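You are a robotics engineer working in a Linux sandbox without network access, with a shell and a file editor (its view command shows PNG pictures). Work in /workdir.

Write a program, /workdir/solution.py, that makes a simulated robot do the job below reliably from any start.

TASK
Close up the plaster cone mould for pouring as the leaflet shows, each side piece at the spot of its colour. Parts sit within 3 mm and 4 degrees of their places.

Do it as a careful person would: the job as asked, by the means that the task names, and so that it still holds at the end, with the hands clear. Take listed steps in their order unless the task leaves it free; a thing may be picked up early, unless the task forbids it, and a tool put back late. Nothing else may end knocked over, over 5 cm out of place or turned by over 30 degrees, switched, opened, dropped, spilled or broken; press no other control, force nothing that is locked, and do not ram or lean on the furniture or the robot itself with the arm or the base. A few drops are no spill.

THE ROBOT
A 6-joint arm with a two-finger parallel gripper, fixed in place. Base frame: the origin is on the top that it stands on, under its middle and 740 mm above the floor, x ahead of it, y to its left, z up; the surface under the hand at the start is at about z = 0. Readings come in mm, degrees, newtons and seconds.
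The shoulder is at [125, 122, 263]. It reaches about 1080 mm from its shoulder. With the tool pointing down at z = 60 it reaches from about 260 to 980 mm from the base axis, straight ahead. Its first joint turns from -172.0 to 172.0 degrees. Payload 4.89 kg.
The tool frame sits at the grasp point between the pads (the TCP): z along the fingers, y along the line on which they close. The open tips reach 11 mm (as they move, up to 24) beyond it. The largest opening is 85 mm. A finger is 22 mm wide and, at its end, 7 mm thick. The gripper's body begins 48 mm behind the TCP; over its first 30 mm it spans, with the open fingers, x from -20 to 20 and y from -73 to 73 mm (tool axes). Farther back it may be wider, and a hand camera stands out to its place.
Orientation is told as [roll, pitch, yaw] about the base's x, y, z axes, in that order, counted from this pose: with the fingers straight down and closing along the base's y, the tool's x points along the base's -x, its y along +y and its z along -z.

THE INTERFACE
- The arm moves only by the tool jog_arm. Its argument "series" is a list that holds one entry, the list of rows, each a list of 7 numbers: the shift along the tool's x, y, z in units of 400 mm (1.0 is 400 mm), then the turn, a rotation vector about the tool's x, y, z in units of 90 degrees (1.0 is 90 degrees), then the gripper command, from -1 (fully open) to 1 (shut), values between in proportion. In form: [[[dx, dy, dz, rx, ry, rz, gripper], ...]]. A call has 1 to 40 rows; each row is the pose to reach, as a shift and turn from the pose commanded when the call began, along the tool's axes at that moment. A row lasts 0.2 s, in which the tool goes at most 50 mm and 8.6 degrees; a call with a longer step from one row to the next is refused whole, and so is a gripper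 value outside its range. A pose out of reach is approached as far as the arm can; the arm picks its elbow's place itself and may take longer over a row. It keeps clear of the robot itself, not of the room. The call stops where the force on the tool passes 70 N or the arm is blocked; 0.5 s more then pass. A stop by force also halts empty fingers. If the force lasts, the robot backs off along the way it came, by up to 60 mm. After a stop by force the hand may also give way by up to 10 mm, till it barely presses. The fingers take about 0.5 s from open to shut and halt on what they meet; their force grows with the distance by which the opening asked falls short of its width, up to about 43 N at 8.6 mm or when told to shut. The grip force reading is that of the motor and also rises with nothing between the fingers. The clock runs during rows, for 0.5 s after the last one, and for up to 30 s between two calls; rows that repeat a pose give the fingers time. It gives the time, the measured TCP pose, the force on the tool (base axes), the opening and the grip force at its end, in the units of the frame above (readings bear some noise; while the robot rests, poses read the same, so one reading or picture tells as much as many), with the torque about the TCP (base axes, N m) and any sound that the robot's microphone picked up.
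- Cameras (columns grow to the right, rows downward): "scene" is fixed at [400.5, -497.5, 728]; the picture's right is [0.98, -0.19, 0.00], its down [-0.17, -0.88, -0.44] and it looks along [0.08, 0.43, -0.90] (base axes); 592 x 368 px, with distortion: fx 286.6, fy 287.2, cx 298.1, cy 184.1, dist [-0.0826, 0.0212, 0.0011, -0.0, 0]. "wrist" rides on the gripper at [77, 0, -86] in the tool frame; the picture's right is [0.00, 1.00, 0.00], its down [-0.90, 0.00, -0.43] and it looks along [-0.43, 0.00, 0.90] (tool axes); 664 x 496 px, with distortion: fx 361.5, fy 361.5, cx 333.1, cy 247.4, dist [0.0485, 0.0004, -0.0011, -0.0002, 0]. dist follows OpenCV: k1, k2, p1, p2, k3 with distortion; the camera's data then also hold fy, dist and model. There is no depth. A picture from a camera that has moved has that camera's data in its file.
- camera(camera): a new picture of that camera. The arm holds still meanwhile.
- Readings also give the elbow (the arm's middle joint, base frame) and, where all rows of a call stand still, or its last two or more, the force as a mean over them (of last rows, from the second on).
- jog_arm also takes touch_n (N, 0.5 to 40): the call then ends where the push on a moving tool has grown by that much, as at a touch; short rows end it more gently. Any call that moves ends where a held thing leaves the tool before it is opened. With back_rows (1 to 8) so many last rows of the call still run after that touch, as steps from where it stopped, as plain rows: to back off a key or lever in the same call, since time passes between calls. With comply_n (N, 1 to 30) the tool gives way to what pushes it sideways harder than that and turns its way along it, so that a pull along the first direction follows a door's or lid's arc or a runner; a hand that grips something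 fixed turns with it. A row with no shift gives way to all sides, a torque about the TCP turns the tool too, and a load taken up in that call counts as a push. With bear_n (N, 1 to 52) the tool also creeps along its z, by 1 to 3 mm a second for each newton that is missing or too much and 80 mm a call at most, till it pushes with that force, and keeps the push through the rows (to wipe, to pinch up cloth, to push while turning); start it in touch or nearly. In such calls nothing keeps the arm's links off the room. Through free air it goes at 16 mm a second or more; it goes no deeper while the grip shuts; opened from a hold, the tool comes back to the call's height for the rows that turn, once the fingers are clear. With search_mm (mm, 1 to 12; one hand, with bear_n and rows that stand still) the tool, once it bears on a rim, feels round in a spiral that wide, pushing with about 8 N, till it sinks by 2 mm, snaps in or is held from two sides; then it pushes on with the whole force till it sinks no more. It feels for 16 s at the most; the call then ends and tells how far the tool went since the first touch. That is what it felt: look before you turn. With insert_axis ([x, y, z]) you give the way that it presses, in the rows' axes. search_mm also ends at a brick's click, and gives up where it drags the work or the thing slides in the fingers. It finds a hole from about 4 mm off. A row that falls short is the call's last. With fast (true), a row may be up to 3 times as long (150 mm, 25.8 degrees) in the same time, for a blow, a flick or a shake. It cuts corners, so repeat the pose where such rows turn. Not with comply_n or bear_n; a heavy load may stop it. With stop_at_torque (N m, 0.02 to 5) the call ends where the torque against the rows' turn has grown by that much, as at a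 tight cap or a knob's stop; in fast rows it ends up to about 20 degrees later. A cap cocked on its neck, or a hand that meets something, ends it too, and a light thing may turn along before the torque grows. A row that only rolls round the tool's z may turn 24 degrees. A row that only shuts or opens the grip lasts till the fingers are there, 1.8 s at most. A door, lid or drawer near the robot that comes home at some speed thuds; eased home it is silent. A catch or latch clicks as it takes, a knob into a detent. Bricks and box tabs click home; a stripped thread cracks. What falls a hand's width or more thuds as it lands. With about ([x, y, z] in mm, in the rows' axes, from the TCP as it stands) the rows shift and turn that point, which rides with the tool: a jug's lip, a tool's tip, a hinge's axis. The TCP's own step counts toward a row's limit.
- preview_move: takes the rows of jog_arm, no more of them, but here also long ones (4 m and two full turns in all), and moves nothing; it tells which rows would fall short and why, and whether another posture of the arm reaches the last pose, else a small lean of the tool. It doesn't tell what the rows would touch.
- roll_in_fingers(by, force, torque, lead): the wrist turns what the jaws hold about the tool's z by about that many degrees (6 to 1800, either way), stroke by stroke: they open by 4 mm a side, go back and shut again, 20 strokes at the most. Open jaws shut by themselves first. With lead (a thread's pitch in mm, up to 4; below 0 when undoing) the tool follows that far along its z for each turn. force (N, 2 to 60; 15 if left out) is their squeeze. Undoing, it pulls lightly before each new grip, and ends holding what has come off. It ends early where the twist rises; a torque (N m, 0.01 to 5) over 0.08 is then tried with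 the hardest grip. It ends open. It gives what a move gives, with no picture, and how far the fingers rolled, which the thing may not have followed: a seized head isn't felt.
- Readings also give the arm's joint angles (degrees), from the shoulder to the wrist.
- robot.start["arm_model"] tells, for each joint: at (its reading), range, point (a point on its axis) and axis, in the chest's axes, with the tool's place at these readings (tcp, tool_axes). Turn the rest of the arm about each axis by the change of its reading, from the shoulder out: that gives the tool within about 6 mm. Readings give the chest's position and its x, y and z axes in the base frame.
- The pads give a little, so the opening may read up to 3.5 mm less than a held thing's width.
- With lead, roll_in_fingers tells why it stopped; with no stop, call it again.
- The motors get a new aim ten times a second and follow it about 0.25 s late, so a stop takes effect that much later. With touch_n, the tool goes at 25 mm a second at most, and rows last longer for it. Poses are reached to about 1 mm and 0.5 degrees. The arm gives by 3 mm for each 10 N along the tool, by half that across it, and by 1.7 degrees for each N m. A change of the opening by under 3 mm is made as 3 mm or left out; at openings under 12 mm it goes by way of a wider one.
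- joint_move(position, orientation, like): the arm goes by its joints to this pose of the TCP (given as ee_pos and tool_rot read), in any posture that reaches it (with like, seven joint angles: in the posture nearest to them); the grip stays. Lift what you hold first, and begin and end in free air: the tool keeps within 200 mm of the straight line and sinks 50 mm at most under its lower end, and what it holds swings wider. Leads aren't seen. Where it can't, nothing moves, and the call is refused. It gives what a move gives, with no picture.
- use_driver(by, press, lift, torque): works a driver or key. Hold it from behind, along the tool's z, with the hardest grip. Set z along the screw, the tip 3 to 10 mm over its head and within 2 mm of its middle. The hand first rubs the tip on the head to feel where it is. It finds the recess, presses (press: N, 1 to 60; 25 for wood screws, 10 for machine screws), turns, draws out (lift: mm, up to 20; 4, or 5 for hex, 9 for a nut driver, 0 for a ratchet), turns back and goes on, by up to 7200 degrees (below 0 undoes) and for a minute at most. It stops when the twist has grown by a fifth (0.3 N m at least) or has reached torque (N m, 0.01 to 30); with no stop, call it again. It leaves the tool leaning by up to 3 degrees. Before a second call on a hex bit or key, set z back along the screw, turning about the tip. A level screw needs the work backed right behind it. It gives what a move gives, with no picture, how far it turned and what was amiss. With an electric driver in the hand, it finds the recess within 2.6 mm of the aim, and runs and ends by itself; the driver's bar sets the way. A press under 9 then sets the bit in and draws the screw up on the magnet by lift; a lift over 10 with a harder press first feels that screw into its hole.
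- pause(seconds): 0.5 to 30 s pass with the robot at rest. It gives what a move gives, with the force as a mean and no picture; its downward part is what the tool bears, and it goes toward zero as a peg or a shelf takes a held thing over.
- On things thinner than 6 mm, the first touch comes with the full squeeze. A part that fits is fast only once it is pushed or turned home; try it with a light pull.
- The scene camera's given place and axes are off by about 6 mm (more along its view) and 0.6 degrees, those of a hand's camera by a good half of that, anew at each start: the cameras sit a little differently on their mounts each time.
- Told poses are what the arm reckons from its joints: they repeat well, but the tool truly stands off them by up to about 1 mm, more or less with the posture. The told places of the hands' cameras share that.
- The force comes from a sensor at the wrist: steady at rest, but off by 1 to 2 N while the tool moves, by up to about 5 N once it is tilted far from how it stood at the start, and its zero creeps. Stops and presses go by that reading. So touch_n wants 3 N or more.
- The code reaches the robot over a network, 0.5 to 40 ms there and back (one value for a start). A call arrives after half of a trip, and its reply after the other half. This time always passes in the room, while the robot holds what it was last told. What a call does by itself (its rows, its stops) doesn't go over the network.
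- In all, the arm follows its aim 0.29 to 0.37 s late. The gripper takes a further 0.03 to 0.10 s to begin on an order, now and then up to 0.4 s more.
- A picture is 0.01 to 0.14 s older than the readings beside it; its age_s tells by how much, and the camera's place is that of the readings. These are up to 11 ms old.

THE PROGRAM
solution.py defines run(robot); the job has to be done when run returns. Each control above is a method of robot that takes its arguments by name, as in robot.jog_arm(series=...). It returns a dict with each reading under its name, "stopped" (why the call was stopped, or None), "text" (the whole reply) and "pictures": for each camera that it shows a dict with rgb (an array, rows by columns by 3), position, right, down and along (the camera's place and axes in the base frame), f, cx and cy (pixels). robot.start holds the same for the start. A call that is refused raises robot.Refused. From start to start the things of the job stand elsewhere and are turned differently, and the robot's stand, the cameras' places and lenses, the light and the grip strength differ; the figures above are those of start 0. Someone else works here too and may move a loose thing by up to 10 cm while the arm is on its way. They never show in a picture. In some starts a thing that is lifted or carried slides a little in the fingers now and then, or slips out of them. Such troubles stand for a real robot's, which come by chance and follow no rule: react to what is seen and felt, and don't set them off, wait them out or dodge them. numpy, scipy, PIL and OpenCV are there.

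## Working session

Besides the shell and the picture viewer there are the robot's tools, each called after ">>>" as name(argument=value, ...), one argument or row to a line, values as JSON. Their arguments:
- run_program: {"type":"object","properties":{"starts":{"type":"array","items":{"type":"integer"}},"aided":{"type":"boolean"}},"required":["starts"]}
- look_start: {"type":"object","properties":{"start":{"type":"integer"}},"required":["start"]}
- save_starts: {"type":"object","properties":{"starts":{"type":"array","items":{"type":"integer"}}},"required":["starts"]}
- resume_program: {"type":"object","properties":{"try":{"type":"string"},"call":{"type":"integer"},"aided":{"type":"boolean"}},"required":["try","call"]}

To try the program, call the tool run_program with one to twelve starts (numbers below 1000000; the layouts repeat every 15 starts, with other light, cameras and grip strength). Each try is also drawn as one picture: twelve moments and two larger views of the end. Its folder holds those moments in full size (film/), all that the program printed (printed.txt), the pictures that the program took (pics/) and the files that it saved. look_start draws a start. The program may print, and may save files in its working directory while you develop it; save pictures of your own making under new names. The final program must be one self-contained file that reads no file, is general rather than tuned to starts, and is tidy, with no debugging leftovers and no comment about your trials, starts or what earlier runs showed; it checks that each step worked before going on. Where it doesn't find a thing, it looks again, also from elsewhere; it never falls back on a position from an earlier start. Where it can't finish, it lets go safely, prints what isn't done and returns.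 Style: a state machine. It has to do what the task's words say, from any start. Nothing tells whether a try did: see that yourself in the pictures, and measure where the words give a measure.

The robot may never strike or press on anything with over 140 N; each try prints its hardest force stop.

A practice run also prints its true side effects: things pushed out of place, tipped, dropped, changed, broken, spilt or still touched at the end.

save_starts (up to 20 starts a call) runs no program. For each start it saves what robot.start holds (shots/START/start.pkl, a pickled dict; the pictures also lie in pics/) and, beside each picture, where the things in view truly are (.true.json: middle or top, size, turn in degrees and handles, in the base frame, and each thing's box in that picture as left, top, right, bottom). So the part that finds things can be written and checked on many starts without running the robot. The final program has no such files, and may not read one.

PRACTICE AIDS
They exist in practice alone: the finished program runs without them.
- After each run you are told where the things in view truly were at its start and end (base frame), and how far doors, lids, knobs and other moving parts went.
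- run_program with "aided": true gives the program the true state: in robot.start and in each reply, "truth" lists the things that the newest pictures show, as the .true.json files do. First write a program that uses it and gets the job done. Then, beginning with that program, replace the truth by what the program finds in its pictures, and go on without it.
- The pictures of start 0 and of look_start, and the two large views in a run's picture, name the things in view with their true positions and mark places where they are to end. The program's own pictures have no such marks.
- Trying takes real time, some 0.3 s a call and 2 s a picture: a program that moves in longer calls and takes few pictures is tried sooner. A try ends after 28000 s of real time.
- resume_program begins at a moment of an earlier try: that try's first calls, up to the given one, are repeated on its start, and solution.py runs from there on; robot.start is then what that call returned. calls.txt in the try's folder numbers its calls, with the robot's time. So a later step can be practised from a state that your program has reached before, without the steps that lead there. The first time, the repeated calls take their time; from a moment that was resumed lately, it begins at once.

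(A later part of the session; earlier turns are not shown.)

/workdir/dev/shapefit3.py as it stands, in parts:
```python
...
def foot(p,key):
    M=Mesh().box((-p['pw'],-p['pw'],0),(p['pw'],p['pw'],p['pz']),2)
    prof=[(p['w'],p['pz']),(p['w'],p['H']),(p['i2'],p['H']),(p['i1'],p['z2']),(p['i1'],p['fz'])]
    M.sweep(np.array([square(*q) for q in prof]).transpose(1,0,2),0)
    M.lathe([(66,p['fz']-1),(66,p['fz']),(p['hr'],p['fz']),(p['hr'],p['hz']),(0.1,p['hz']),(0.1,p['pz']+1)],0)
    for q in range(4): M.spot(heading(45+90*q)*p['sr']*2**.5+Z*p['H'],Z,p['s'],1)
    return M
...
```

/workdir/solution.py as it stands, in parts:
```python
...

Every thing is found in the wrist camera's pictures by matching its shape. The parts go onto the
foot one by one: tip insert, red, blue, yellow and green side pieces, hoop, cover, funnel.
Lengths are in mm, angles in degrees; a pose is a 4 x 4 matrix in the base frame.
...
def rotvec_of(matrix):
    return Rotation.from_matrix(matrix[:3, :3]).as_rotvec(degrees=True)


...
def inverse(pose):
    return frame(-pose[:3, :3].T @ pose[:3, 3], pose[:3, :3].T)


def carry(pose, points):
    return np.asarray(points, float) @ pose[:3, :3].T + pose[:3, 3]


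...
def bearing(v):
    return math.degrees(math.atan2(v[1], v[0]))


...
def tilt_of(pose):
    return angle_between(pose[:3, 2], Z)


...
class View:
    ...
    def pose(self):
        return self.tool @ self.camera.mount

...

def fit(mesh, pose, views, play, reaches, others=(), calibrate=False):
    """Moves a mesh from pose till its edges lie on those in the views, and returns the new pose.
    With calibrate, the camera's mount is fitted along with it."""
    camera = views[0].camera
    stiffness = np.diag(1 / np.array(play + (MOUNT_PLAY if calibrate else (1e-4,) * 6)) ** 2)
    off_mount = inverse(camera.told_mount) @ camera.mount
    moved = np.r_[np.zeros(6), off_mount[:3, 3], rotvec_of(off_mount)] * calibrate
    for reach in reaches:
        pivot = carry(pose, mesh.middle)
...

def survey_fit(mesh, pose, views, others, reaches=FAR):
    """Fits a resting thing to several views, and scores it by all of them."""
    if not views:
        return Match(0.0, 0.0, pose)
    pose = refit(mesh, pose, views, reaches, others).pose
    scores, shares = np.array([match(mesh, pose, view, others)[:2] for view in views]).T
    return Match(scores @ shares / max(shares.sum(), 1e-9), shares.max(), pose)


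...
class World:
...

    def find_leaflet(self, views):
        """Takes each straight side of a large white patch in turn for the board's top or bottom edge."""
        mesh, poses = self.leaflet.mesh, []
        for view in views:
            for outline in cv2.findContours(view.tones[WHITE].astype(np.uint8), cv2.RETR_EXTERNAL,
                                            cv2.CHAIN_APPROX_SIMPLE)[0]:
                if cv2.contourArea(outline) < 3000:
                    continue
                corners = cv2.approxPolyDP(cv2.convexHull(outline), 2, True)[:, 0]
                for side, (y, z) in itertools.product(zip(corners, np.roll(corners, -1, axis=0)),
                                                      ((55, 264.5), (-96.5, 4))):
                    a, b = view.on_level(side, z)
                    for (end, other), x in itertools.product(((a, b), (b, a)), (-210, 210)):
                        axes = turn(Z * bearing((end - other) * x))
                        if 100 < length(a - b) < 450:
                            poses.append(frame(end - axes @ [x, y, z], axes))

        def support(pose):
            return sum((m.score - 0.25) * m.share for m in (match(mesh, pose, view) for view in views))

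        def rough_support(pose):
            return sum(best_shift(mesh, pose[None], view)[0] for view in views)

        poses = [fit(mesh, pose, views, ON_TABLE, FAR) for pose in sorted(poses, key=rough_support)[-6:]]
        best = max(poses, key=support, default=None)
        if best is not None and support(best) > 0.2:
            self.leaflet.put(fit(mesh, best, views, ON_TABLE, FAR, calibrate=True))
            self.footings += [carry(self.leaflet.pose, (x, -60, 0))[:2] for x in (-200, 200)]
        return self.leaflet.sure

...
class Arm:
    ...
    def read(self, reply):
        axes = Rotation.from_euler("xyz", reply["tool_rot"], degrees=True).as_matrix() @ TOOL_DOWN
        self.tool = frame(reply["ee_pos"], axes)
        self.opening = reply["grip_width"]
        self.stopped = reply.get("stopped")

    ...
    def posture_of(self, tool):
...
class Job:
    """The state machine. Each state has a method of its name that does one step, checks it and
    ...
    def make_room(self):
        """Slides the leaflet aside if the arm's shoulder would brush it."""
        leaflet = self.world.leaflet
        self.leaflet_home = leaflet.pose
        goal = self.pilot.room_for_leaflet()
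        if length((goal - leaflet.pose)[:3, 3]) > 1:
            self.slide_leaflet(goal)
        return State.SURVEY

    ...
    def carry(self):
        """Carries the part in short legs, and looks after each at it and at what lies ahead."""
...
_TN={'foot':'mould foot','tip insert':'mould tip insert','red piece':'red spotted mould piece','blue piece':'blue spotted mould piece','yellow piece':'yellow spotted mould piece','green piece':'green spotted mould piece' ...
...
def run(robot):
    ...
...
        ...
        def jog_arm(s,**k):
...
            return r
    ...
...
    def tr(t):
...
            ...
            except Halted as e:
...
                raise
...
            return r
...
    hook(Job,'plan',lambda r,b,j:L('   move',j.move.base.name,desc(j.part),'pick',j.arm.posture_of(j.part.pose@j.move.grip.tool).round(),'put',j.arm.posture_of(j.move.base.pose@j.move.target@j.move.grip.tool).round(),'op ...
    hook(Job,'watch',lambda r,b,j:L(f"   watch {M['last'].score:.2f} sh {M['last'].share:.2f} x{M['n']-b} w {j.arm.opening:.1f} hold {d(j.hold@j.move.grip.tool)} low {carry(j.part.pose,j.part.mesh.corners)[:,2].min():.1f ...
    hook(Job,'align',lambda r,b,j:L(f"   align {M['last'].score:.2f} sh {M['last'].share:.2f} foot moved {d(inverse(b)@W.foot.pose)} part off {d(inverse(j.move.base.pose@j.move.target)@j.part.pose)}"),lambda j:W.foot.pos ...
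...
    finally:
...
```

```bash
cd /workdir && cat > dev/wrap.py <<'EOF'


# ================= dev wrapper
import pickle, time, traceback
_TN={'foot':'mould foot','tip insert':'mould tip insert','red piece':'red spotted mould piece','blue piece':'blue spotted mould piece','yellow piece':'yellow spotted mould piece','green piece':'green spotted mould piece','hoop':'mould hoop','cover':'mould cover','funnel':'pouring funnel','leaflet':'leaflet','block':'drilled block'}
_final_run=run
def run(robot):
    np.set_printoptions(suppress=True,linewidth=200,precision=1)
    F=open('log.txt','w',buffering=1); S={'n':0,'t':0,'truth':{},'force':None}; shots={}
    def L(*a): print(f"[{S['n']:3d} {S['t']:5.0f}s]",*a,file=F)
    class Proxy:
        start=robot.start
        def jog_arm(s,**k):
            r=robot.jog_arm(**k); S['n']+=1; S['t']=r['t']; S['force']=r['wrist_force']
            if r['stopped']: L('   stop:',r['stopped'][:110],np.array(r['ee_pos']),np.array(r['wrist_force']))
            elif 'short' in r['text'] or 'sound' in r['text']: L('   text:',r['text'][-200:].replace('\n',' ; '))
            return r
        def camera(s,**k):
            r=robot.camera(**k); S['n']+=1; S['t']=r['t']
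            for t in r.get('truth') or []: S['truth'][t['name']]=t
            p=r['pictures']['wrist']
            shots[S['n']]=dict(pic={k:v for k,v in p.items() if k!='rgb'},ee=job.arm.tool[:3,3].copy(),w=job.arm.opening,truth=r.get('truth'),
                mount=job.arm.camera.mount.copy(),white=job.arm.camera.white.copy(),hold=job.hold,part=job.part and job.part.name,
                poses=[(t.pose,t.sure,getattr(t,'seated',False)) for t in job.world.things])
            return r
    job=Job(Proxy()); W=job.world
    def d(p): return f'{p[:3,3]} {rotvec_of(p)}'
    def tr(t):
        x=S['truth'].get(_TN.get(t.name)); return f" true {x['centre']} {x['yaw']} {x.get('tilt')}" if x else ''
    def desc(t): return f'{t.name} {t.middle} yaw {bearing(t.pose[:3,0]):.1f} tilt {tilt_of(t.pose):.1f}'+tr(t) if t.pose is not None else f'{t.name} none'
    def hook(cls,name,after,before=None):
        f=cls.__dict__[name] if isinstance(cls,type) else globals()[name]
        def g(*a,**k):
            b=before(*a,**k) if before else None
            try: r=f(*a,**k)
            except Halted as e:
                if not getattr(e,'logged',0): L('  HALT in',name,':',e); e.logged=1
                raise
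            if after: after(r,b,*a,**k)
            return r
        if isinstance(cls,type): setattr(cls,name,g)
        else: globals()[name]=g
    for st in State:
        if st.name!='DONE': hook(Job,st.name.lower(),None,lambda j,st=st:L(st.name,j.part.name if j.part else '',f'cpu {time.process_time():.0f}'))
    hook(World,'search',lambda r,b,w,t,v,e,h=():r.score>.4 and L(f'   search {t.name} e{e} {r.score:.2f} {carry(r.pose,t.mesh.middle)} tilt {tilt_of(r.pose):.0f}',tr(t)))
    hook(World,'review',lambda r,b,w,v,*x:[L('   review:',desc(t),t.sure) for t,(p,s) in zip(w.things,b) if t.pose is not p or t.sure!=s],lambda w,*a:[(t.pose,t.sure) for t in w.things])
    hook(World,'find_leaflet',lambda r,b,w,v:L('   leaflet',r,desc(w.leaflet)))
    hook(Pilot,'look_at',lambda r,b,p,t,*a:L('   look_at',t,a[:1],'NONE' if r is None else job.arm.posture_of(r.tool).round()))
    hook(Job,'slide_leaflet',lambda r,b,j,g:L('   slid',desc(W.leaflet),'goal',g[:3,3]))
    hook(Job,'calibrate',lambda r,b,j:(L('   mount',d(inverse(j.arm.camera.told_mount)@j.arm.camera.mount)),[L('      ',desc(t)) for t in W.things]))
    names={id(t.mesh):t for t in W.things}
    def sf(r,b,m,p,v,*a):
        t=names[id(m)]; off=f' off {d(inverse(W.foot.pose@t.seat)@r.pose)}' if getattr(t,'seated',0) else ''
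        L(f'   survey_fit {t.name} n{len(v)} {r.score:.2f} sh {r.share:.2f} moved {carry(r.pose,m.middle)-carry(p,m.middle)}{off}',tr(t))
    hook(None,'survey_fit',sf)
    M={'last':None,'n':0}
    def mm(r,*a,**k): M['last']=r; M['n']+=1
    hook(None,'match',mm)
    hook(Job,'plan',lambda r,b,j:L('   move',j.move.base.name,desc(j.part),'pick',j.arm.posture_of(j.part.pose@j.move.grip.tool).round(),'put',j.arm.posture_of(j.move.base.pose@j.move.target@j.move.grip.tool).round(),'open',round(j.move.opening),'cost',j.move.grip.cost))
    hook(Job,'watch',lambda r,b,j:L(f"   watch {M['last'].score:.2f} sh {M['last'].share:.2f} x{M['n']-b} w {j.arm.opening:.1f} hold {d(j.hold@j.move.grip.tool)} low {carry(j.part.pose,j.part.mesh.corners)[:,2].min():.1f} at {j.part.middle}",tr(j.part),'F',np.array(S['force'])),lambda j:M['n'])
    hook(Job,'align',lambda r,b,j:L(f"   align {M['last'].score:.2f} sh {M['last'].share:.2f} foot moved {d(inverse(b)@W.foot.pose)} part off {d(inverse(j.move.base.pose@j.move.target)@j.part.pose)}"),lambda j:W.foot.pose)
    hook(Job,'let_go',None,lambda j:L(f"   let go, off {d(inverse(j.move.base.pose@j.move.target)@j.part.pose)}"))
    hook(Job,'give_up',None,lambda j,r:L('GIVE UP',r))
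    try: job.run()
    except BaseException: L(traceback.format_exc()); raise
    finally:
        L('END',f'cpu {time.process_time():.0f}'); pickle.dump(dict(shots=shots,start={k:robot.start[k] for k in ('ee_pos','tool_rot','pictures')}),open('shots.pkl','wb')); F.close()
EOF
cat > build.sh <<'EOF'
#!/bin/sh
cd /workdir
if [ "$1" = dev ]; then cat src/*.py dev/wrap.py > solution.py; else cat src/*.py > solution.py; fi
python -c "import ast;ast.parse(open('solution.py').read())" && wc -l solution.py
EOF
chmod +x build.sh; ./build.sh dev
```

```text
1825 solution.py
```

>>> run_program(
  starts=[0],
  aided=true,
)

```text
start 0: the program crashed; ended at 4 s after 3 calls; force stops 0; side effects: none; picture: runs/016_start0/film.png
truly, at the start (base frame, mm): mould foot middle [436.0, -413.0, 18.0], turned -173.0 degrees; mould tip insert middle [771.0, -205.0, 12.0], turned -60.0 degrees; red spotted mould piece middle [269.0, -304.0, 48.0], turned -79.0 degrees; blue spotted mould piece middle [596.0, -445.0, 48.0], turned -45.0 degrees; yellow spotted mould piece middle [690.0, -259.0, 48.0], turned -152.0 degrees; green spotted mould piece middle [290.0, -435.0, 48.0], turned -153.0 degrees; mould hoop middle [91.0, -403.0, 9.0], turned -49.0 degrees; mould cover middle [926.0, -334.0, 18.0], turned -109.0 degrees; pouring funnel middle [602.0, -262.0, 31.0], turned 98.0 degrees; leaflet middle [437.0, -30.0, 133.0], turned 8.0 degrees; plaster cone cast middle [870.0, -10.0, 49.0], turned 0.0 degrees
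truly, at the end (base frame, mm): mould foot middle [436.0, -413.0, 18.0], turned -173.0 degrees; mould tip insert middle [771.0, -205.0, 12.0], turned -60.0 degrees; red spotted mould piece middle [269.0, -304.0, 48.0], turned -79.0 degrees; blue spotted mould piece middle [596.0, -445.0, 48.0], turned -45.0 degrees; yellow spotted mould piece middle [690.0, -259.0, 48.0], turned -152.0 degrees; green spotted mould piece middle [290.0, -435.0, 48.0], turned -153.0 degrees; mould hoop middle [91.0, -403.0, 9.0], turned -49.0 degrees; mould cover middle [926.0, -334.0, 18.0], turned -109.0 degrees; pouring funnel middle [602.0, -262.0, 31.0], turned 98.0 degrees; leaflet middle [437.0, -30.0, 133.0], turned 8.0 degrees
Traceback (most recent call last):
  File "solution.py", line 1822, in run
    try: job.run()
         ~~~~~~~^^
  File "solution.py", line 1467, in run
    state = getattr(self, state.name.lower())()
  File "solution.py", line 1793, in g
    try: r=f(*a,**k)
           ~^^^^^^^^
  File "solution.py", line 1486, in find_leaflet
    if self.world.find_leaflet(self.scout.look_round(np.clip(swing + more, -105, 120))):
                               ~~~~~~~~~~~~~~~~~~~~~^^^^^^^^^^^^^^^^^^^^^^^^^^^^^^^^^^
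  File "solution.py", line 1370, in look_round
    views.append(arm.look())
                 ~~~~~~~~^^
  File "solution.py", line 1010, in look
    picture = self.robot.camera(camera="wrist")["pictures"]["wrist"]
              ~~~~~~~~~~~~~~~~~^^^^^^^^^^^^^^^^
  File "solution.py", line 1777, in camera
    r=robot.camera(**k); S['n']+=1; S['t']=r['t']
                                           ~^^^^^
KeyError: 't'
```

```bash
cd /workdir && sed -i "s/r=robot.camera(\*\*k); S\['n'\]+=1; S\['t'\]=r\['t'\]/r=robot.camera(**k); S['n']+=1/" dev/wrap.py && ./build.sh dev
```

```text
1825 solution.py
```

>>> run_program(
  starts=[0],
  aided=true,
)

```text
start 0: the program ran to its end; ended at 1111 s after 510 calls; force stops 0; side effects: none; picture: runs/017_start0/film.png
truly, at the start (base frame, mm): mould foot middle [436.0, -413.0, 18.0], turned -173.0 degrees; mould tip insert middle [771.0, -205.0, 12.0], turned -60.0 degrees; red spotted mould piece middle [269.0, -304.0, 48.0], turned -79.0 degrees; blue spotted mould piece middle [596.0, -445.0, 48.0], turned -45.0 degrees; yellow spotted mould piece middle [690.0, -259.0, 48.0], turned -152.0 degrees; green spotted mould piece middle [290.0, -435.0, 48.0], turned -153.0 degrees; mould hoop middle [91.0, -403.0, 9.0], turned -49.0 degrees; mould cover middle [926.0, -334.0, 18.0], turned -109.0 degrees; pouring funnel middle [602.0, -262.0, 31.0], turned 98.0 degrees; leaflet middle [437.0, -30.0, 133.0], turned 8.0 degrees; plaster cone cast middle [870.0, -10.0, 49.0], turned 0.0 degrees
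truly, at the end (base frame, mm): mould foot middle [436.0, -413.0, 18.0], turned -173.0 degrees; red spotted mould piece middle [415.0, -435.0, 76.0], turned -173.0 degrees; blue spotted mould piece middle [463.0, -430.0, 76.0], turned -173.0 degrees; yellow spotted mould piece middle [458.0, -385.0, 76.0], turned -173.0 degrees; green spotted mould piece middle [410.0, -390.0, 76.0], turned -173.0 degrees; mould hoop middle [436.0, -413.0, 87.0], turned 7.0 degrees; mould cover middle [436.0, -413.0, 135.0], turned -146.0 degrees; pouring funnel middle [602.0, -262.0, 31.0], turned 98.0 degrees; leaflet middle [438.0, -30.0, 133.0], turned 8.0 degrees
plan: there is no way to take the yellow piece
Giving up: the yellow piece is not to be seen.
Not done: yellow piece, funnel not in place.
```

```bash
cd /workdir && wc runs/017_start0/log.txt && cut -c1-210 runs/017_start0/log.txt | head -150
```

```text
  497 10416 56324 runs/017_start0/log.txt
[  0     0s] FIND_LEAFLET  cpu 1
[  9    13s]    leaflet True leaflet [436.7 -30.1 131.7] yaw 7.6 tilt 0.1 true [437.0, -30.0, 133.0] 8.0 0
[  9    13s] SURVEY  cpu 2
[ 11    17s]    look_at [ 461.9 -374.4    0. ] (450,) [-55. 599. 309.   5.   2. 165.]
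[ 11    17s]    search foot e0 0.84 [ 435.9 -413.2   17.3] tilt 0  true [436.0, -413.0, 18.0] -173.0 0
[ 11    17s]    search tip insert e0 0.89 [ 769.  -206.8   12. ] tilt 0  true [771.0, -205.0, 12.0] -60.0 0
[ 11    17s]    search blue piece e0 0.88 [ 595.4 -445.3   47.5] tilt 0  true [596.0, -445.0, 48.0] -45.0 0
[ 11    17s]    search yellow piece e0 0.90 [ 688.8 -260.7   47.4] tilt 0  true [690.0, -259.0, 48.0] -152.0 0
[ 11    17s]    search funnel e0 0.89 [ 601.9 -263.    30.8] tilt 0  true [602.0, -262.0, 31.0] 98.0 0
[ 13    28s]    look_at [ 195.4 -461.     0. ] (450,) [-59. 620. 227. -11. -17. 123.]
[ 13    28s]    search red piece e0 0.82 [ 269.3 -305.2   47.2] tilt 0  true [269.0, -304.0, 48.0] -79.0 0
[ 13    28s]    search green piece e0 0.83 [ 289.7 -435.    47.2] tilt 0  true [290.0, -435.0, 48.0] -153.0 0
[ 13    28s]    search hoop e0 0.88 [  91.7 -403.2    8.9] tilt 0  true [91.0, -403.0, 9.0] -49.0 0
[ 15    35s]    look_at [ 648.9 -166.7    0. ] (450,) [-23. 635. 309.   2.   4. 118.]
[ 15    35s]    search cover e0 0.73 [ 924.8 -332.1   17.7] tilt 0  true [926.0, -334.0, 18.0] -109.0 0
[ 15    35s]    search block e0 0.89 [ 769.6 -431.8   16. ] tilt 0  true [770.0, -435.0, 16.0] 0.0 0
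[ 17    38s]    look_at [ 785. -450.    0.] (450,) [-37. 843. 307.  -1.   6.  83.]
[ 19    42s]    look_at [ 147.5 -262.5    0. ] (450,) [-37. 294. 228.  -4. -19. 104.]
[ 21    43s]    look_at [  60. -250.    0.] (450,) [-52. 288. 227.  -7. -19. 109.]
[ 23    45s]    look_at [  10. -250.    0.] (450,) [-45. 301. 169. -13. -27. 118.]
[ 23    45s] MAKE_ROOM  cpu 16
[ 32    65s]    look_at [506.  -21.4 132.5] (480,) [ -4. 278. 437.   6.  -5.  36.]
[ 34    66s]    look_at [506.  -21.4 132.5] (480,) [ -5. 278. 437.   6.  -5.  35.]
[ 34    66s]    survey_fit leaflet n2 0.70 sh 0.93 moved [-0.8  0.8 -0.7]  true [506.0, -21.0, 133.0] 7.0 0
[ 34    66s]    slid leaflet [505.2 -20.5 131.8] yaw 7.3 tilt 0.2 true [506.0, -21.0, 133.0] 7.0 0 goal [506.3 -20.7  -0.6]
[ 34    66s] SURVEY  cpu 17
[ 36    71s]    look_at [ 202.9 -114.3    0. ] (450,) [-41. 326. 280.  -6.  -5. 139.]
[ 38    73s]    look_at [  93.3 -183.3    0. ] (450,) [-81. 329. 279.  -6.  -5. 139.]
[ 40    76s]    look_at [210.   0.   0.] (450,) [-12. 307. 280.  -6.  -4. 148.]
[ 40    76s] CALIBRATE  cpu 17
[ 42    80s]    look_at [ 435.9 -413.2   29.3] (290,) [-61. 548. 186.   2.   5. 120.]
[ 44    84s]    look_at [ 435.9 -413.2   29.3] (260,) [-55. 491. 150.   5.  -5.  45.]
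[ 46    87s]    look_at [ 435.9 -413.2   29.3] (330,) [-64. 527. 226.  -2.  -5. -63.]
[ 48    90s]    look_at [ 435.9 -413.2   29.3] (270,) [ -67.  607.  158.   -7.    4. -147.]
[ 48    90s]    survey_fit foot n4 0.81 sh 1.00 moved [-0.6  0.1 -0.7]  true [436.0, -413.0, 18.0] -173.0 0
[ 48    90s]    mount [ 0.3  0.2 -0.1] [ 0.1  0.3 -0.3]
[ 48    90s]        robot's stand [  0.  -25.4  50. ] yaw 0.0 tilt 0.0
[ 48    90s]        leaflet [505.2 -20.5 131.8] yaw 7.3 tilt 0.2 true [506.0, -21.0, 133.0] 7.0 0
[ 48    90s]        foot [ 435.2 -412.9   17.5] yaw -173.0 tilt 0.0 true [436.0, -413.0, 18.0] -173.0 0
[ 48    90s]        tip insert [ 769.1 -206.4   11.9] yaw 3.0 tilt 0.0 true [771.0, -205.0, 12.0] -60.0 0
[ 48    90s]        red piece [ 269.6 -303.1   47.4] yaw -78.3 tilt 0.1 true [269.0, -304.0, 48.0] -79.0 0
[ 48    90s]        blue piece [ 595.8 -444.6   47.5] yaw -44.6 tilt 0.0 true [596.0, -445.0, 48.0] -45.0 0
[ 48    90s]        yellow piece [ 687.9 -259.1   47.8] yaw -151.6 tilt 0.0 true [690.0, -259.0, 48.0] -152.0 0
[ 48    90s]        green piece [ 290.  -434.7   47.4] yaw -153.2 tilt 0.0 true [290.0, -435.0, 48.0] -153.0 0
[ 48    90s]        hoop [  91.3 -403.     8.8] yaw 131.0 tilt 0.0 true [91.0, -403.0, 9.0] -49.0 0
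[ 48    90s]        cover [ 924.7 -334.7   17.7] yaw -1.3 tilt 0.0 true [926.0, -334.0, 18.0] -109.0 0
[ 48    90s]        funnel [ 601.4 -264.3   30.7] yaw -1.5 tilt 0.0 true [602.0, -262.0, 31.0] 98.0 0
[ 48    90s]        block [ 769.6 -433.3   15.4] yaw 0.8 tilt 0.0 true [770.0, -435.0, 16.0] 0.0 0
[ 48    90s]        plaster cone none
[ 48    90s]        plaster cone none
[ 48    90s] INSPECT  cpu 20
[ 51    98s]    look_at [ 435.2 -412.9   38.8] (280,) [-52. 520. 175.   3.  -7.  68.]
[ 53   103s]    look_at [ 435.2 -412.9   38.8] (280,) [-72. 512. 175.  -0.   8. -92.]
[ 53   103s]    survey_fit foot n2 0.88 sh 1.00 moved [-0.1 -0.   0.1]  true [436.0, -413.0, 18.0] -173.0 0
[ 53   103s]    review: red piece [ 268.9 -305.8   47.5] yaw -78.5 tilt 0.0 true [269.0, -304.0, 48.0] -79.0 0 True
[ 53   103s] LOCATE tip insert cpu 20
[ 55   107s]    look_at [ 769.1 -206.4   11.9] (340,) [-27. 702. 216.  -5.  -1.  -6.]
[ 55   107s]    review: tip insert [ 769.8 -204.6   12. ] yaw 4.4 tilt 0.0 true [771.0, -205.0, 12.0] -60.0 0 True
[ 55   107s]    review: yellow piece [ 689.9 -259.3   47.4] yaw -151.4 tilt 0.0 true [690.0, -259.0, 48.0] -152.0 0 True
[ 55   107s]    review: funnel [ 602.6 -262.7   30.3] yaw -0.9 tilt 0.0 true [602.0, -262.0, 31.0] 98.0 0 True
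[ 55   107s] PLAN tip insert cpu 20
[ 55   107s]    move foot tip insert [ 769.8 -204.6   12. ] yaw 4.4 tilt 0.0 true [771.0, -205.0, 12.0] -60.0 0 pick [-27. 726.  13.  -0.   0. 134.] put [-62. 542.  33.   0.  -0. 141.] open 48 cost 0
[ 55   107s] PICK tip insert cpu 22
[ 66   121s]    watch 0.83 sh 0.84 x1 w 29.6 hold [ 0.6 -0.5 -0.1] [-0.2  0.9  0.4] low 0.1 at [ 771.  -203.2   12.3]  true [771.0, -204.0, 12.0] -60.0 0 F [ 0.8 -0.2  0. ]
[ 66   121s] CARRY tip insert cpu 22
[ 68   122s]    watch 0.84 sh 0.82 x1 w 29.6 hold [ 0.6 -0.6 -0.2] [-0.5  0.9  0.5] low 12.9 at [ 762.3 -198.6   25. ]  true [762.0, -199.0, 25.0] -60.0 0 F [ 0.8 -0.2 -0.1]
[ 70   124s]    watch 0.88 sh 0.82 x1 w 29.6 hold [ 0.5 -0.6 -0.1] [-0.4  0.9  0.5] low 12.2 at [ 697.  -162.2   24.4]  true [696.0, -163.0, 24.0] -67.0 0 F [ 0.2 -0.3  0. ]
[ 72   126s]    watch 0.85 sh 0.82 x1 w 29.6 hold [ 0.6 -0.6 -0.2] [-0.4  0.9  0.6] low 13.1 at [ 631.4 -169.7   25.2]  true [631.0, -170.0, 25.0] -75.0 0 F [ 0.7 -0.3 -0.1]
[ 74   128s]    watch 0.89 sh 0.82 x1 w 29.6 hold [ 0.4 -0.6  0.1] [-0.4  1.   0.6] low 12.3 at [ 565.1 -180.5   24.5]  true [564.0, -181.0, 25.0] -82.0 0 F [ 0.1 -0.4  0. ]
[ 76   129s]    watch 0.89 sh 0.82 x1 w 29.6 hold [ 0.5 -0.6 -0. ] [-0.3  1.   0.7] low 13.7 at [ 524.4 -212.5   25.8]  true [524.0, -213.0, 26.0] -88.0 1 F [ 1.5  0.1 -0.4]
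[ 78   131s]    watch 0.90 sh 0.82 x1 w 29.6 hold [ 0.5 -0.6 -0.1] [-0.3  1.   0.7] low 13.2 at [ 490.9 -245.2   25.3]  true [490.0, -246.0, 25.0] -94.0 1 F [ 1.1  0.5 -0.4]
[ 80   132s]    watch 0.89 sh 0.82 x1 w 29.6 hold [ 0.6 -0.5 -0.2] [-0.3  0.9  0.7] low 12.5 at [ 459.1 -276.9   24.6]  true [458.0, -277.0, 24.0] -99.0 0 F [ 0.8  0.2 -0.5]
[ 82   134s]    watch 0.88 sh 0.83 x1 w 29.6 hold [ 0.6 -0.5 -0.1] [-0.3  0.9  0.7] low 48.7 at [ 437.3 -315.    60.9]  true [437.0, -315.0, 61.0] -104.0 1 F [ 0.4 -0.1  0. ]
[ 84   136s]    watch 0.91 sh 0.83 x1 w 29.6 hold [ 0.5 -0.5  0. ] [-0.2  0.8  0.7] low 48.3 at [ 435.1 -380.3   60.3]  true [434.0, -380.0, 60.0] -107.0 1 F [ 0.8  0.8 -0.2]
[ 84   136s]    review: foot [ 435.9 -412.5   17.3] yaw -173.0 tilt 0.2 true [436.0, -413.0, 18.0] -173.0 0 True
[ 86   137s]    watch 0.89 sh 0.82 x1 w 29.6 hold [ 0.5 -0.6 -0.1] [-0.4  0.9  0.8] low 48.0 at [ 434.2 -412.7   60. ]  true [433.0, -413.0, 60.0] -107.0 1 F [ 0.8  0.4 -0.6]
[ 86   137s] PLACE tip insert cpu 23
[ 88   138s]    watch 0.91 sh 0.82 x1 w 29.6 hold [ 0.6 -0.5 -0.1] [-0.3  0.9  0.8] low 46.4 at [ 436.4 -412.3   58.4]  true [435.0, -412.0, 58.0] -107.0 1 F [ 0.5 -0.1 -0.6]
[ 88   138s]    align 0.93 sh 0.74 foot moved [ 0.5 -0.1 -0.3] [-0. -0.  0.] part off [ 0.5  0.6 27.5] [-0.2  0.1 -0.2]
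[ 90   140s]    watch 0.93 sh 0.82 x1 w 29.6 hold [ 0.5 -0.5 -0.1] [-0.3  1.   0.9] low 31.3 at [ 435.1 -413.1   43.3]  true [434.0, -413.0, 43.0] -107.0 1 F [ 0.3 -0.3  0.2]
[ 90   140s]    align 0.93 sh 0.67 foot moved [-0.1  0.2  0.2] [ 0.   0.1 -0. ] part off [ 0.  -0.6 12.2] [-0.  -0.2  0.2]
[ 95   145s]    stop: stopped in row 6: the force on the tool changed by as much as was asked; the commanded pose now lies on the ro [ 435.2 -413.4   54.7] [0.6 0.  0.9]
[ 96   145s]    watch 0.90 sh 0.72 x1 w 29.6 hold [ 0.1 -0.5  0.4] [-0.2  0.7  0.9] low 19.6 at [ 435.5 -412.8   31.7]  true [435.0, -413.0, 32.0] -107.0 0 F [0.6 0.  0.9]
[ 96   145s]    let go, off [ 0.1 -0.1  0.6] [ 0.3  0.2 -0.1]
[ 98   148s] INSPECT tip insert cpu 24
[100   151s]    look_at [ 435.5 -412.6   43.5] (280,) [-52. 520. 179.   3.  -7.  68.]
[102   156s]    look_at [ 435.5 -412.6   43.5] (280,) [-72. 511. 181.  -0.   7. -92.]
[102   156s]    survey_fit foot n2 0.88 sh 0.97 moved [-0.3 -0.4  0.5]  true [436.0, -413.0, 18.0] -173.0 0
[102   156s]    survey_fit tip insert n2 0.92 sh 0.88 moved [-0.6  0.2 -0.7] off [ 0.7 -0.3 -0.1] [ -0.9   0.6 134.6]  true [435.0, -413.0, 32.0] -107.0 0
[102   156s] LOCATE red piece cpu 24
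[104   160s]    look_at [ 268.9 -305.8   47.5] (340,) [-78. 317. 252.  -5.  -2. -17.]
[104   160s]    review: red piece [ 268.8 -303.3   47.5] yaw -78.3 tilt 0.0 true [269.0, -304.0, 48.0] -79.0 0 True
[104   160s] PLAN red piece cpu 25
[104   160s]    move foot red piece [ 268.8 -303.3   47.5] yaw -78.3 tilt 0.0 true [269.0, -304.0, 48.0] -79.0 0 pick [ -75.  351.   64.    0.    0. -132.] put [-65. 550.  91.  -0.  -0. -27.] open 54 cost 0
[104   160s] PICK red piece cpu 25
[113   171s]    watch 0.77 sh 0.78 x1 w 36.0 hold [ 0.  -0.   0.3] [ 0.3 -0.3 -0.4] low -1.1 at [ 269.2 -304.2   46.5]  true [269.0, -304.0, 48.0] -78.0 0 F [1.4 0.5 0.1]
[113   171s] CARRY red piece cpu 25
[115   172s]    watch 0.77 sh 0.78 x1 w 36.0 hold [ 0.  -0.   0.3] [ 0.3 -0.3 -0.4] low 12.9 at [ 274.4 -312.4   60.5]  true [274.0, -312.0, 62.0] -78.0 0 F [ 0.3  0.4 -2.1]
[117   174s]    watch 0.77 sh 0.78 x1 w 36.0 hold [-0.  -0.   0.4] [ 0.3 -0.3 -0.3] low 24.3 at [ 299.8 -340.1   71.9]  true [300.0, -340.0, 73.0] -98.0 0 F [ 0.5  0.3 -2.4]
[117   174s]    review: green piece [ 290.4 -435.2   46.7] yaw -152.9 tilt 0.1 true [290.0, -435.0, 48.0] -153.0 0 True
[119   176s]    watch 0.71 sh 0.78 x1 w 36.0 hold [-0.1 -0.1  0.5] [ 0.3 -0.3 -0.2] low 49.6 at [ 328.7 -360.2   97.2]  true [329.0, -360.0, 98.0] -120.0 0 F [ 0.3  0.5 -2. ]
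[121   177s]    watch 0.78 sh 0.78 x1 w 36.0 hold [-0.  -0.   0.4] [ 0.3 -0.3 -0.3] low 48.8 at [ 352.8 -390.9   96.4]  true [353.0, -391.0, 98.0] -145.0 0 F [ 0.3  0.4 -1.4]
[123   179s]    watch 0.70 sh 0.78 x1 w 36.0 hold [ 0.1 -0.1  0.3] [ 0.3 -0.3 -0.3] low 48.8 at [ 372.2 -424.6   96.5]  true [372.0, -424.0, 98.0] -169.0 0 F [ 0.4  0.  -3.2]
[123   179s]    review: green piece [ 289.3 -435.8   46.9] yaw -153.1 tilt 0.1 true [290.0, -435.0, 48.0] -153.0 0 True
[125   180s]    watch 0.71 sh 0.78 x1 w 36.0 hold [-0.  -0.   0.5] [ 0.3 -0.3 -0.2] low 44.9 at [ 398.5 -456.    92.7]  true [399.0, -456.0, 94.0] -173.0 0 F [ 0.5  0.1 -2.7]
[125   180s] PLACE red piece cpu 26
[127   181s]    watch 0.72 sh 0.78 x1 w 36.0 hold [-0.  -0.   0.5] [ 0.3 -0.3 -0.3] low 45.7 at [ 397.7 -457.2   93.3]  true [398.0, -457.0, 94.0] -174.0 0 F [ 1.1  0.  -2.4]
[127   181s]    align 0.89 sh 0.65 foot moved [ 0.4  0.3 -0.4] [-0.   0.   0.1] part off [19.4 20.2 18.6] [ 0.1  0.1 -0.3]
[129   183s]    watch 0.73 sh 0.78 x1 w 36.0 hold [-0.  -0.   0.5] [ 0.3 -0.3 -0.3] low 38.6 at [ 411.  -438.5   86.2]  true [411.0, -438.0, 88.0] -174.0 0 F [ 0.6  0.6 -2.8]
[129   183s]    align 0.88 sh 0.66 foot moved [-0.1 -0.2 -0.2] [-0.  0. -0.] part off [ 4.1  3.4 11.7] [ 0.1  0.1 -0.3]
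[131   184s]    watch 0.75 sh 0.78 x1 w 36.0 hold [-0.  -0.   0.5] [ 0.3 -0.3 -0.3] low 39.0 at [ 415.1 -435.5   86.8]  true [415.0, -435.0, 88.0] -173.0 0 F [ 0.6  0.  -2.8]
[131   184s]    align 0.91 sh 0.67 foot moved [-0.5 -0.1  0.2] [0. 0. 0.] part off [ 0.8  0.8 11.9] [-0.1 -0.5  0.1]
[136   189s]    stop: stopped in row 6: the force on the tool changed by as much as was asked; the commanded pose now lies on the ro [ 411.3 -443.2  112.2] [ 0.1  0.3 -1.9]
[137   189s]    watch 0.75 sh 0.72 x1 w 36.0 hold [-0.  -0.   0.4] [ 0.4 -0.1 -0.3] low 26.8 at [ 414.6 -434.6   74.4]  true [415.0, -434.0, 76.0] -173.0 0 F [ 0.1  0.3 -1.9]
[137   189s]    let go, off [ 0.9 -0.1 -0.4] [ 0.1 -0.2  0.2]
[139   192s] INSPECT red piece cpu 27
[141   195s]    look_at [ 435.3 -412.9   90.5] (280,) [-52. 521. 227.   3.  -7.  68.]
[143   200s]    look_at [ 435.3 -412.9   90.5] (280,) [-72. 513. 227.  -0.   7. -92.]
[143   200s]    survey_fit foot n2 0.87 sh 0.87 moved [-0.3  0.1  0.1]  true [436.0, -413.0, 18.0] -173.0 0
[143   200s]    survey_fit tip insert n2 0.85 sh 0.75 moved [ 0.6 -0.3 -0.1] off [ 0.   0.1 -0.1] [  0.1   0.7 134.6]  true [435.0, -413.0, 32.0] -107.0 0
[143   200s]    survey_fit red piece n2 0.87 sh 0.95 moved [ 0.4 -0.1  0. ] off [ 0.3  0.1 -0.3] [0.1 0.1 0.4]  true [415.0, -435.0, 76.0] -173.0 0
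[143   200s]    review: blue piece [ 594.  -443.9   47.5] yaw -44.5 tilt 0.0 true [596.0, -445.0, 48.0] -45.0 0 True
[143   200s]    review: funnel [ 599.7 -260.6   30.9] yaw -4.3 tilt 0.0 true [602.0, -262.0, 31.0] 98.0 0 True
[143   200s] LOCATE blue piece cpu 28
[145   203s]    look_at [ 594.  -443.9   47.5] (340,) [-51. 656. 251.  -5.  -1. -11.]
[145   203s]    review: blue piece [ 595.4 -444.8   47.5] yaw -44.6 tilt 0.0 true [596.0, -445.0, 48.0] -45.0 0 True
[145   203s]    review: yellow piece [ 688.1 -258.6   47.4] yaw -151.8 tilt 0.0 true [690.0, -259.0, 48.0] -152.0 0 True
[145   203s]    review: funnel [ 600.9 -261.6   30.7] yaw -3.9 tilt 0.0 true [602.0, -262.0, 31.0] 98.0 0 True
[145   203s] PLAN blue piece cpu 28
[145   203s]    move foot blue piece [ 595.4 -444.8   47.5] yaw -44.6 tilt 0.0 true [596.0, -445.0, 48.0] -45.0 0 pick [-50. 682.  64.  -0.   0. -51.] put [-60. 580.  91.  -0.  -0.  68.] open 54 cost 0
[145   203s] PICK blue piece cpu 28
[147   206s]    review: yellow piece [ 687.7 -259.9   47.4] yaw -151.5 tilt 0.0 true [690.0, -259.0, 48.0] -152.0 0 True
[147   206s]    review: funnel [ 600.6 -262.7   30.4] yaw -3.3 tilt 0.0 true [602.0, -262.0, 31.0] 98.0 0 True
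[153   212s]    watch 0.75 sh 0.81 x1 w 36.0 hold [-0.2 -0.7  0.6] [ 0.2  0.2 -0.3] low -1.1 at [ 596.1 -446.    46.6]  true [596.0, -445.0, 48.0] -45.0 0 F [0.2 1.3 2.9]
[153   212s] CARRY blue piece cpu 29
[155   213s]    watch 0.75 sh 0.81 x1 w 36.0 hold [-0.2 -0.7  0.6] [ 0.1  0.3 -0.4] low 11.8 at [ 593.  -441.3   59.5]  true [593.0, -441.0, 61.0] -45.0 0 F [ 0.3 -0.6 -2.6]
[157   214s]    watch 0.73 sh 0.81 x1 w 36.0 hold [-0.3 -0.7  0.8] [ 0.1  0.3 -0.5] low 13.1 at [ 581.4 -425.6   60.8]  true [581.0, -425.0, 62.0] -67.0 0 F [ 0.3  1.5 -2.1]
[159   216s]    watch 0.76 sh 0.81 x1 w 36.0 hold [-0.2 -0.7  0.6] [ 0.1  0.2 -0.5] low 13.0 at [ 563.2 -419.9   60.8]  true [564.0, -419.0, 62.0] -89.0 0 F [ 0.8  0.7 -1.9]
[161   218s]    watch 0.79 sh 0.81 x1 w 36.0 hold [-0.2 -0.7  0.6] [ 0.1  0.2 -0.4] low 29.3 at [ 545.3 -418.3   77. ]  true [546.0, -418.0, 78.0] -111.0 0 F [ 1.1  0.8 -2.3]
[163   219s]    watch 0.83 sh 0.81 x1 w 36.0 hold [-0.3 -0.7  0.7] [ 0.1  0.4 -0.4] low 47.4 at [ 526.3 -420.8   95.2]  true [527.0, -421.0, 96.0] -134.0 1 F [ 1.   0.5 -2.6]
[165   221s]    watch 0.82 sh 0.81 x1 w 36.0 hold [-0.4 -0.8  0.7] [ 0.1  0.4 -0.4] low 48.7 at [ 509.2 -428.    96.4]  true [510.0, -428.0, 97.0] -158.0 0 F [ 0.8  0.6 -2.5]
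[167   222s]    watch 0.70 sh 0.80 x1 w 36.0 hold [ 0.  -0.7  0.4] [-0.3  1.  -0.4] low 47.9 at [ 488.8 -443.3   95.7]  true [489.0, -444.0, 96.0] -173.0 0 F [ 1.2  0.6 -2.4]
[169   224s]    watch 0.83 sh 0.81 x1 w 36.0 hold [-0.4 -0.8  0.7] [ 0.   0.3 -0.4] low 44.4 at [ 484.1 -447.5   92.6]  true [485.0, -448.0, 94.0] -173.0 1 F [ 0.8  0.7 -2.3]
[169   224s] PLACE blue piece cpu 30
[171   224s]    watch 0.82 sh 0.81 x1 w 36.0 hold [-0.3 -0.8  0.7] [ 0.1  0.3 -0.4] low 44.9 at [ 484.3 -446.2   92.5]  true [485.0, -446.0, 94.0] -173.0 0 F [ 1.1  0.3 -2.5]
[171   224s]    align 0.88 sh 0.59 foot moved [ 0.1 -0.1 -0.4] [0.  0.1 0.1] part off [-19.4  19.1  18.1] [-0.1 -0.1 -0.1]
[173   226s]    watch 0.81 sh 0.81 x1 w 36.0 hold [-0.4 -0.8  0.8] [ 0.1  0.3 -0.4] low 38.8 at [ 466.5 -432.8   86.5]  true [467.0, -433.0, 88.0] -173.0 0 F [ 1.5  0.3 -2.4]
[173   226s]    align 0.84 sh 0.63 foot moved [0.3 0.1 0.1] [-0.  -0.  -0.1] part off [-3.6  3.6 11.9] [-0.1 -0.1 -0. ]
[175   227s]    watch 0.82 sh 0.81 x1 w 36.0 hold [-0.3 -0.8  0.7] [ 0.   0.3 -0.4] low 39.2 at [ 462.9 -430.3   87. ]  true [464.0, -430.0, 88.0] -173.0 1 F [ 1.1  0.4 -2.6]
[175   227s]    align 0.85 sh 0.65 foot moved [-0.   0.   0.1] [-0.  0.  0.] part off [-0.3  1.  12.3] [ 0.4 -0.2 -0. ]
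```

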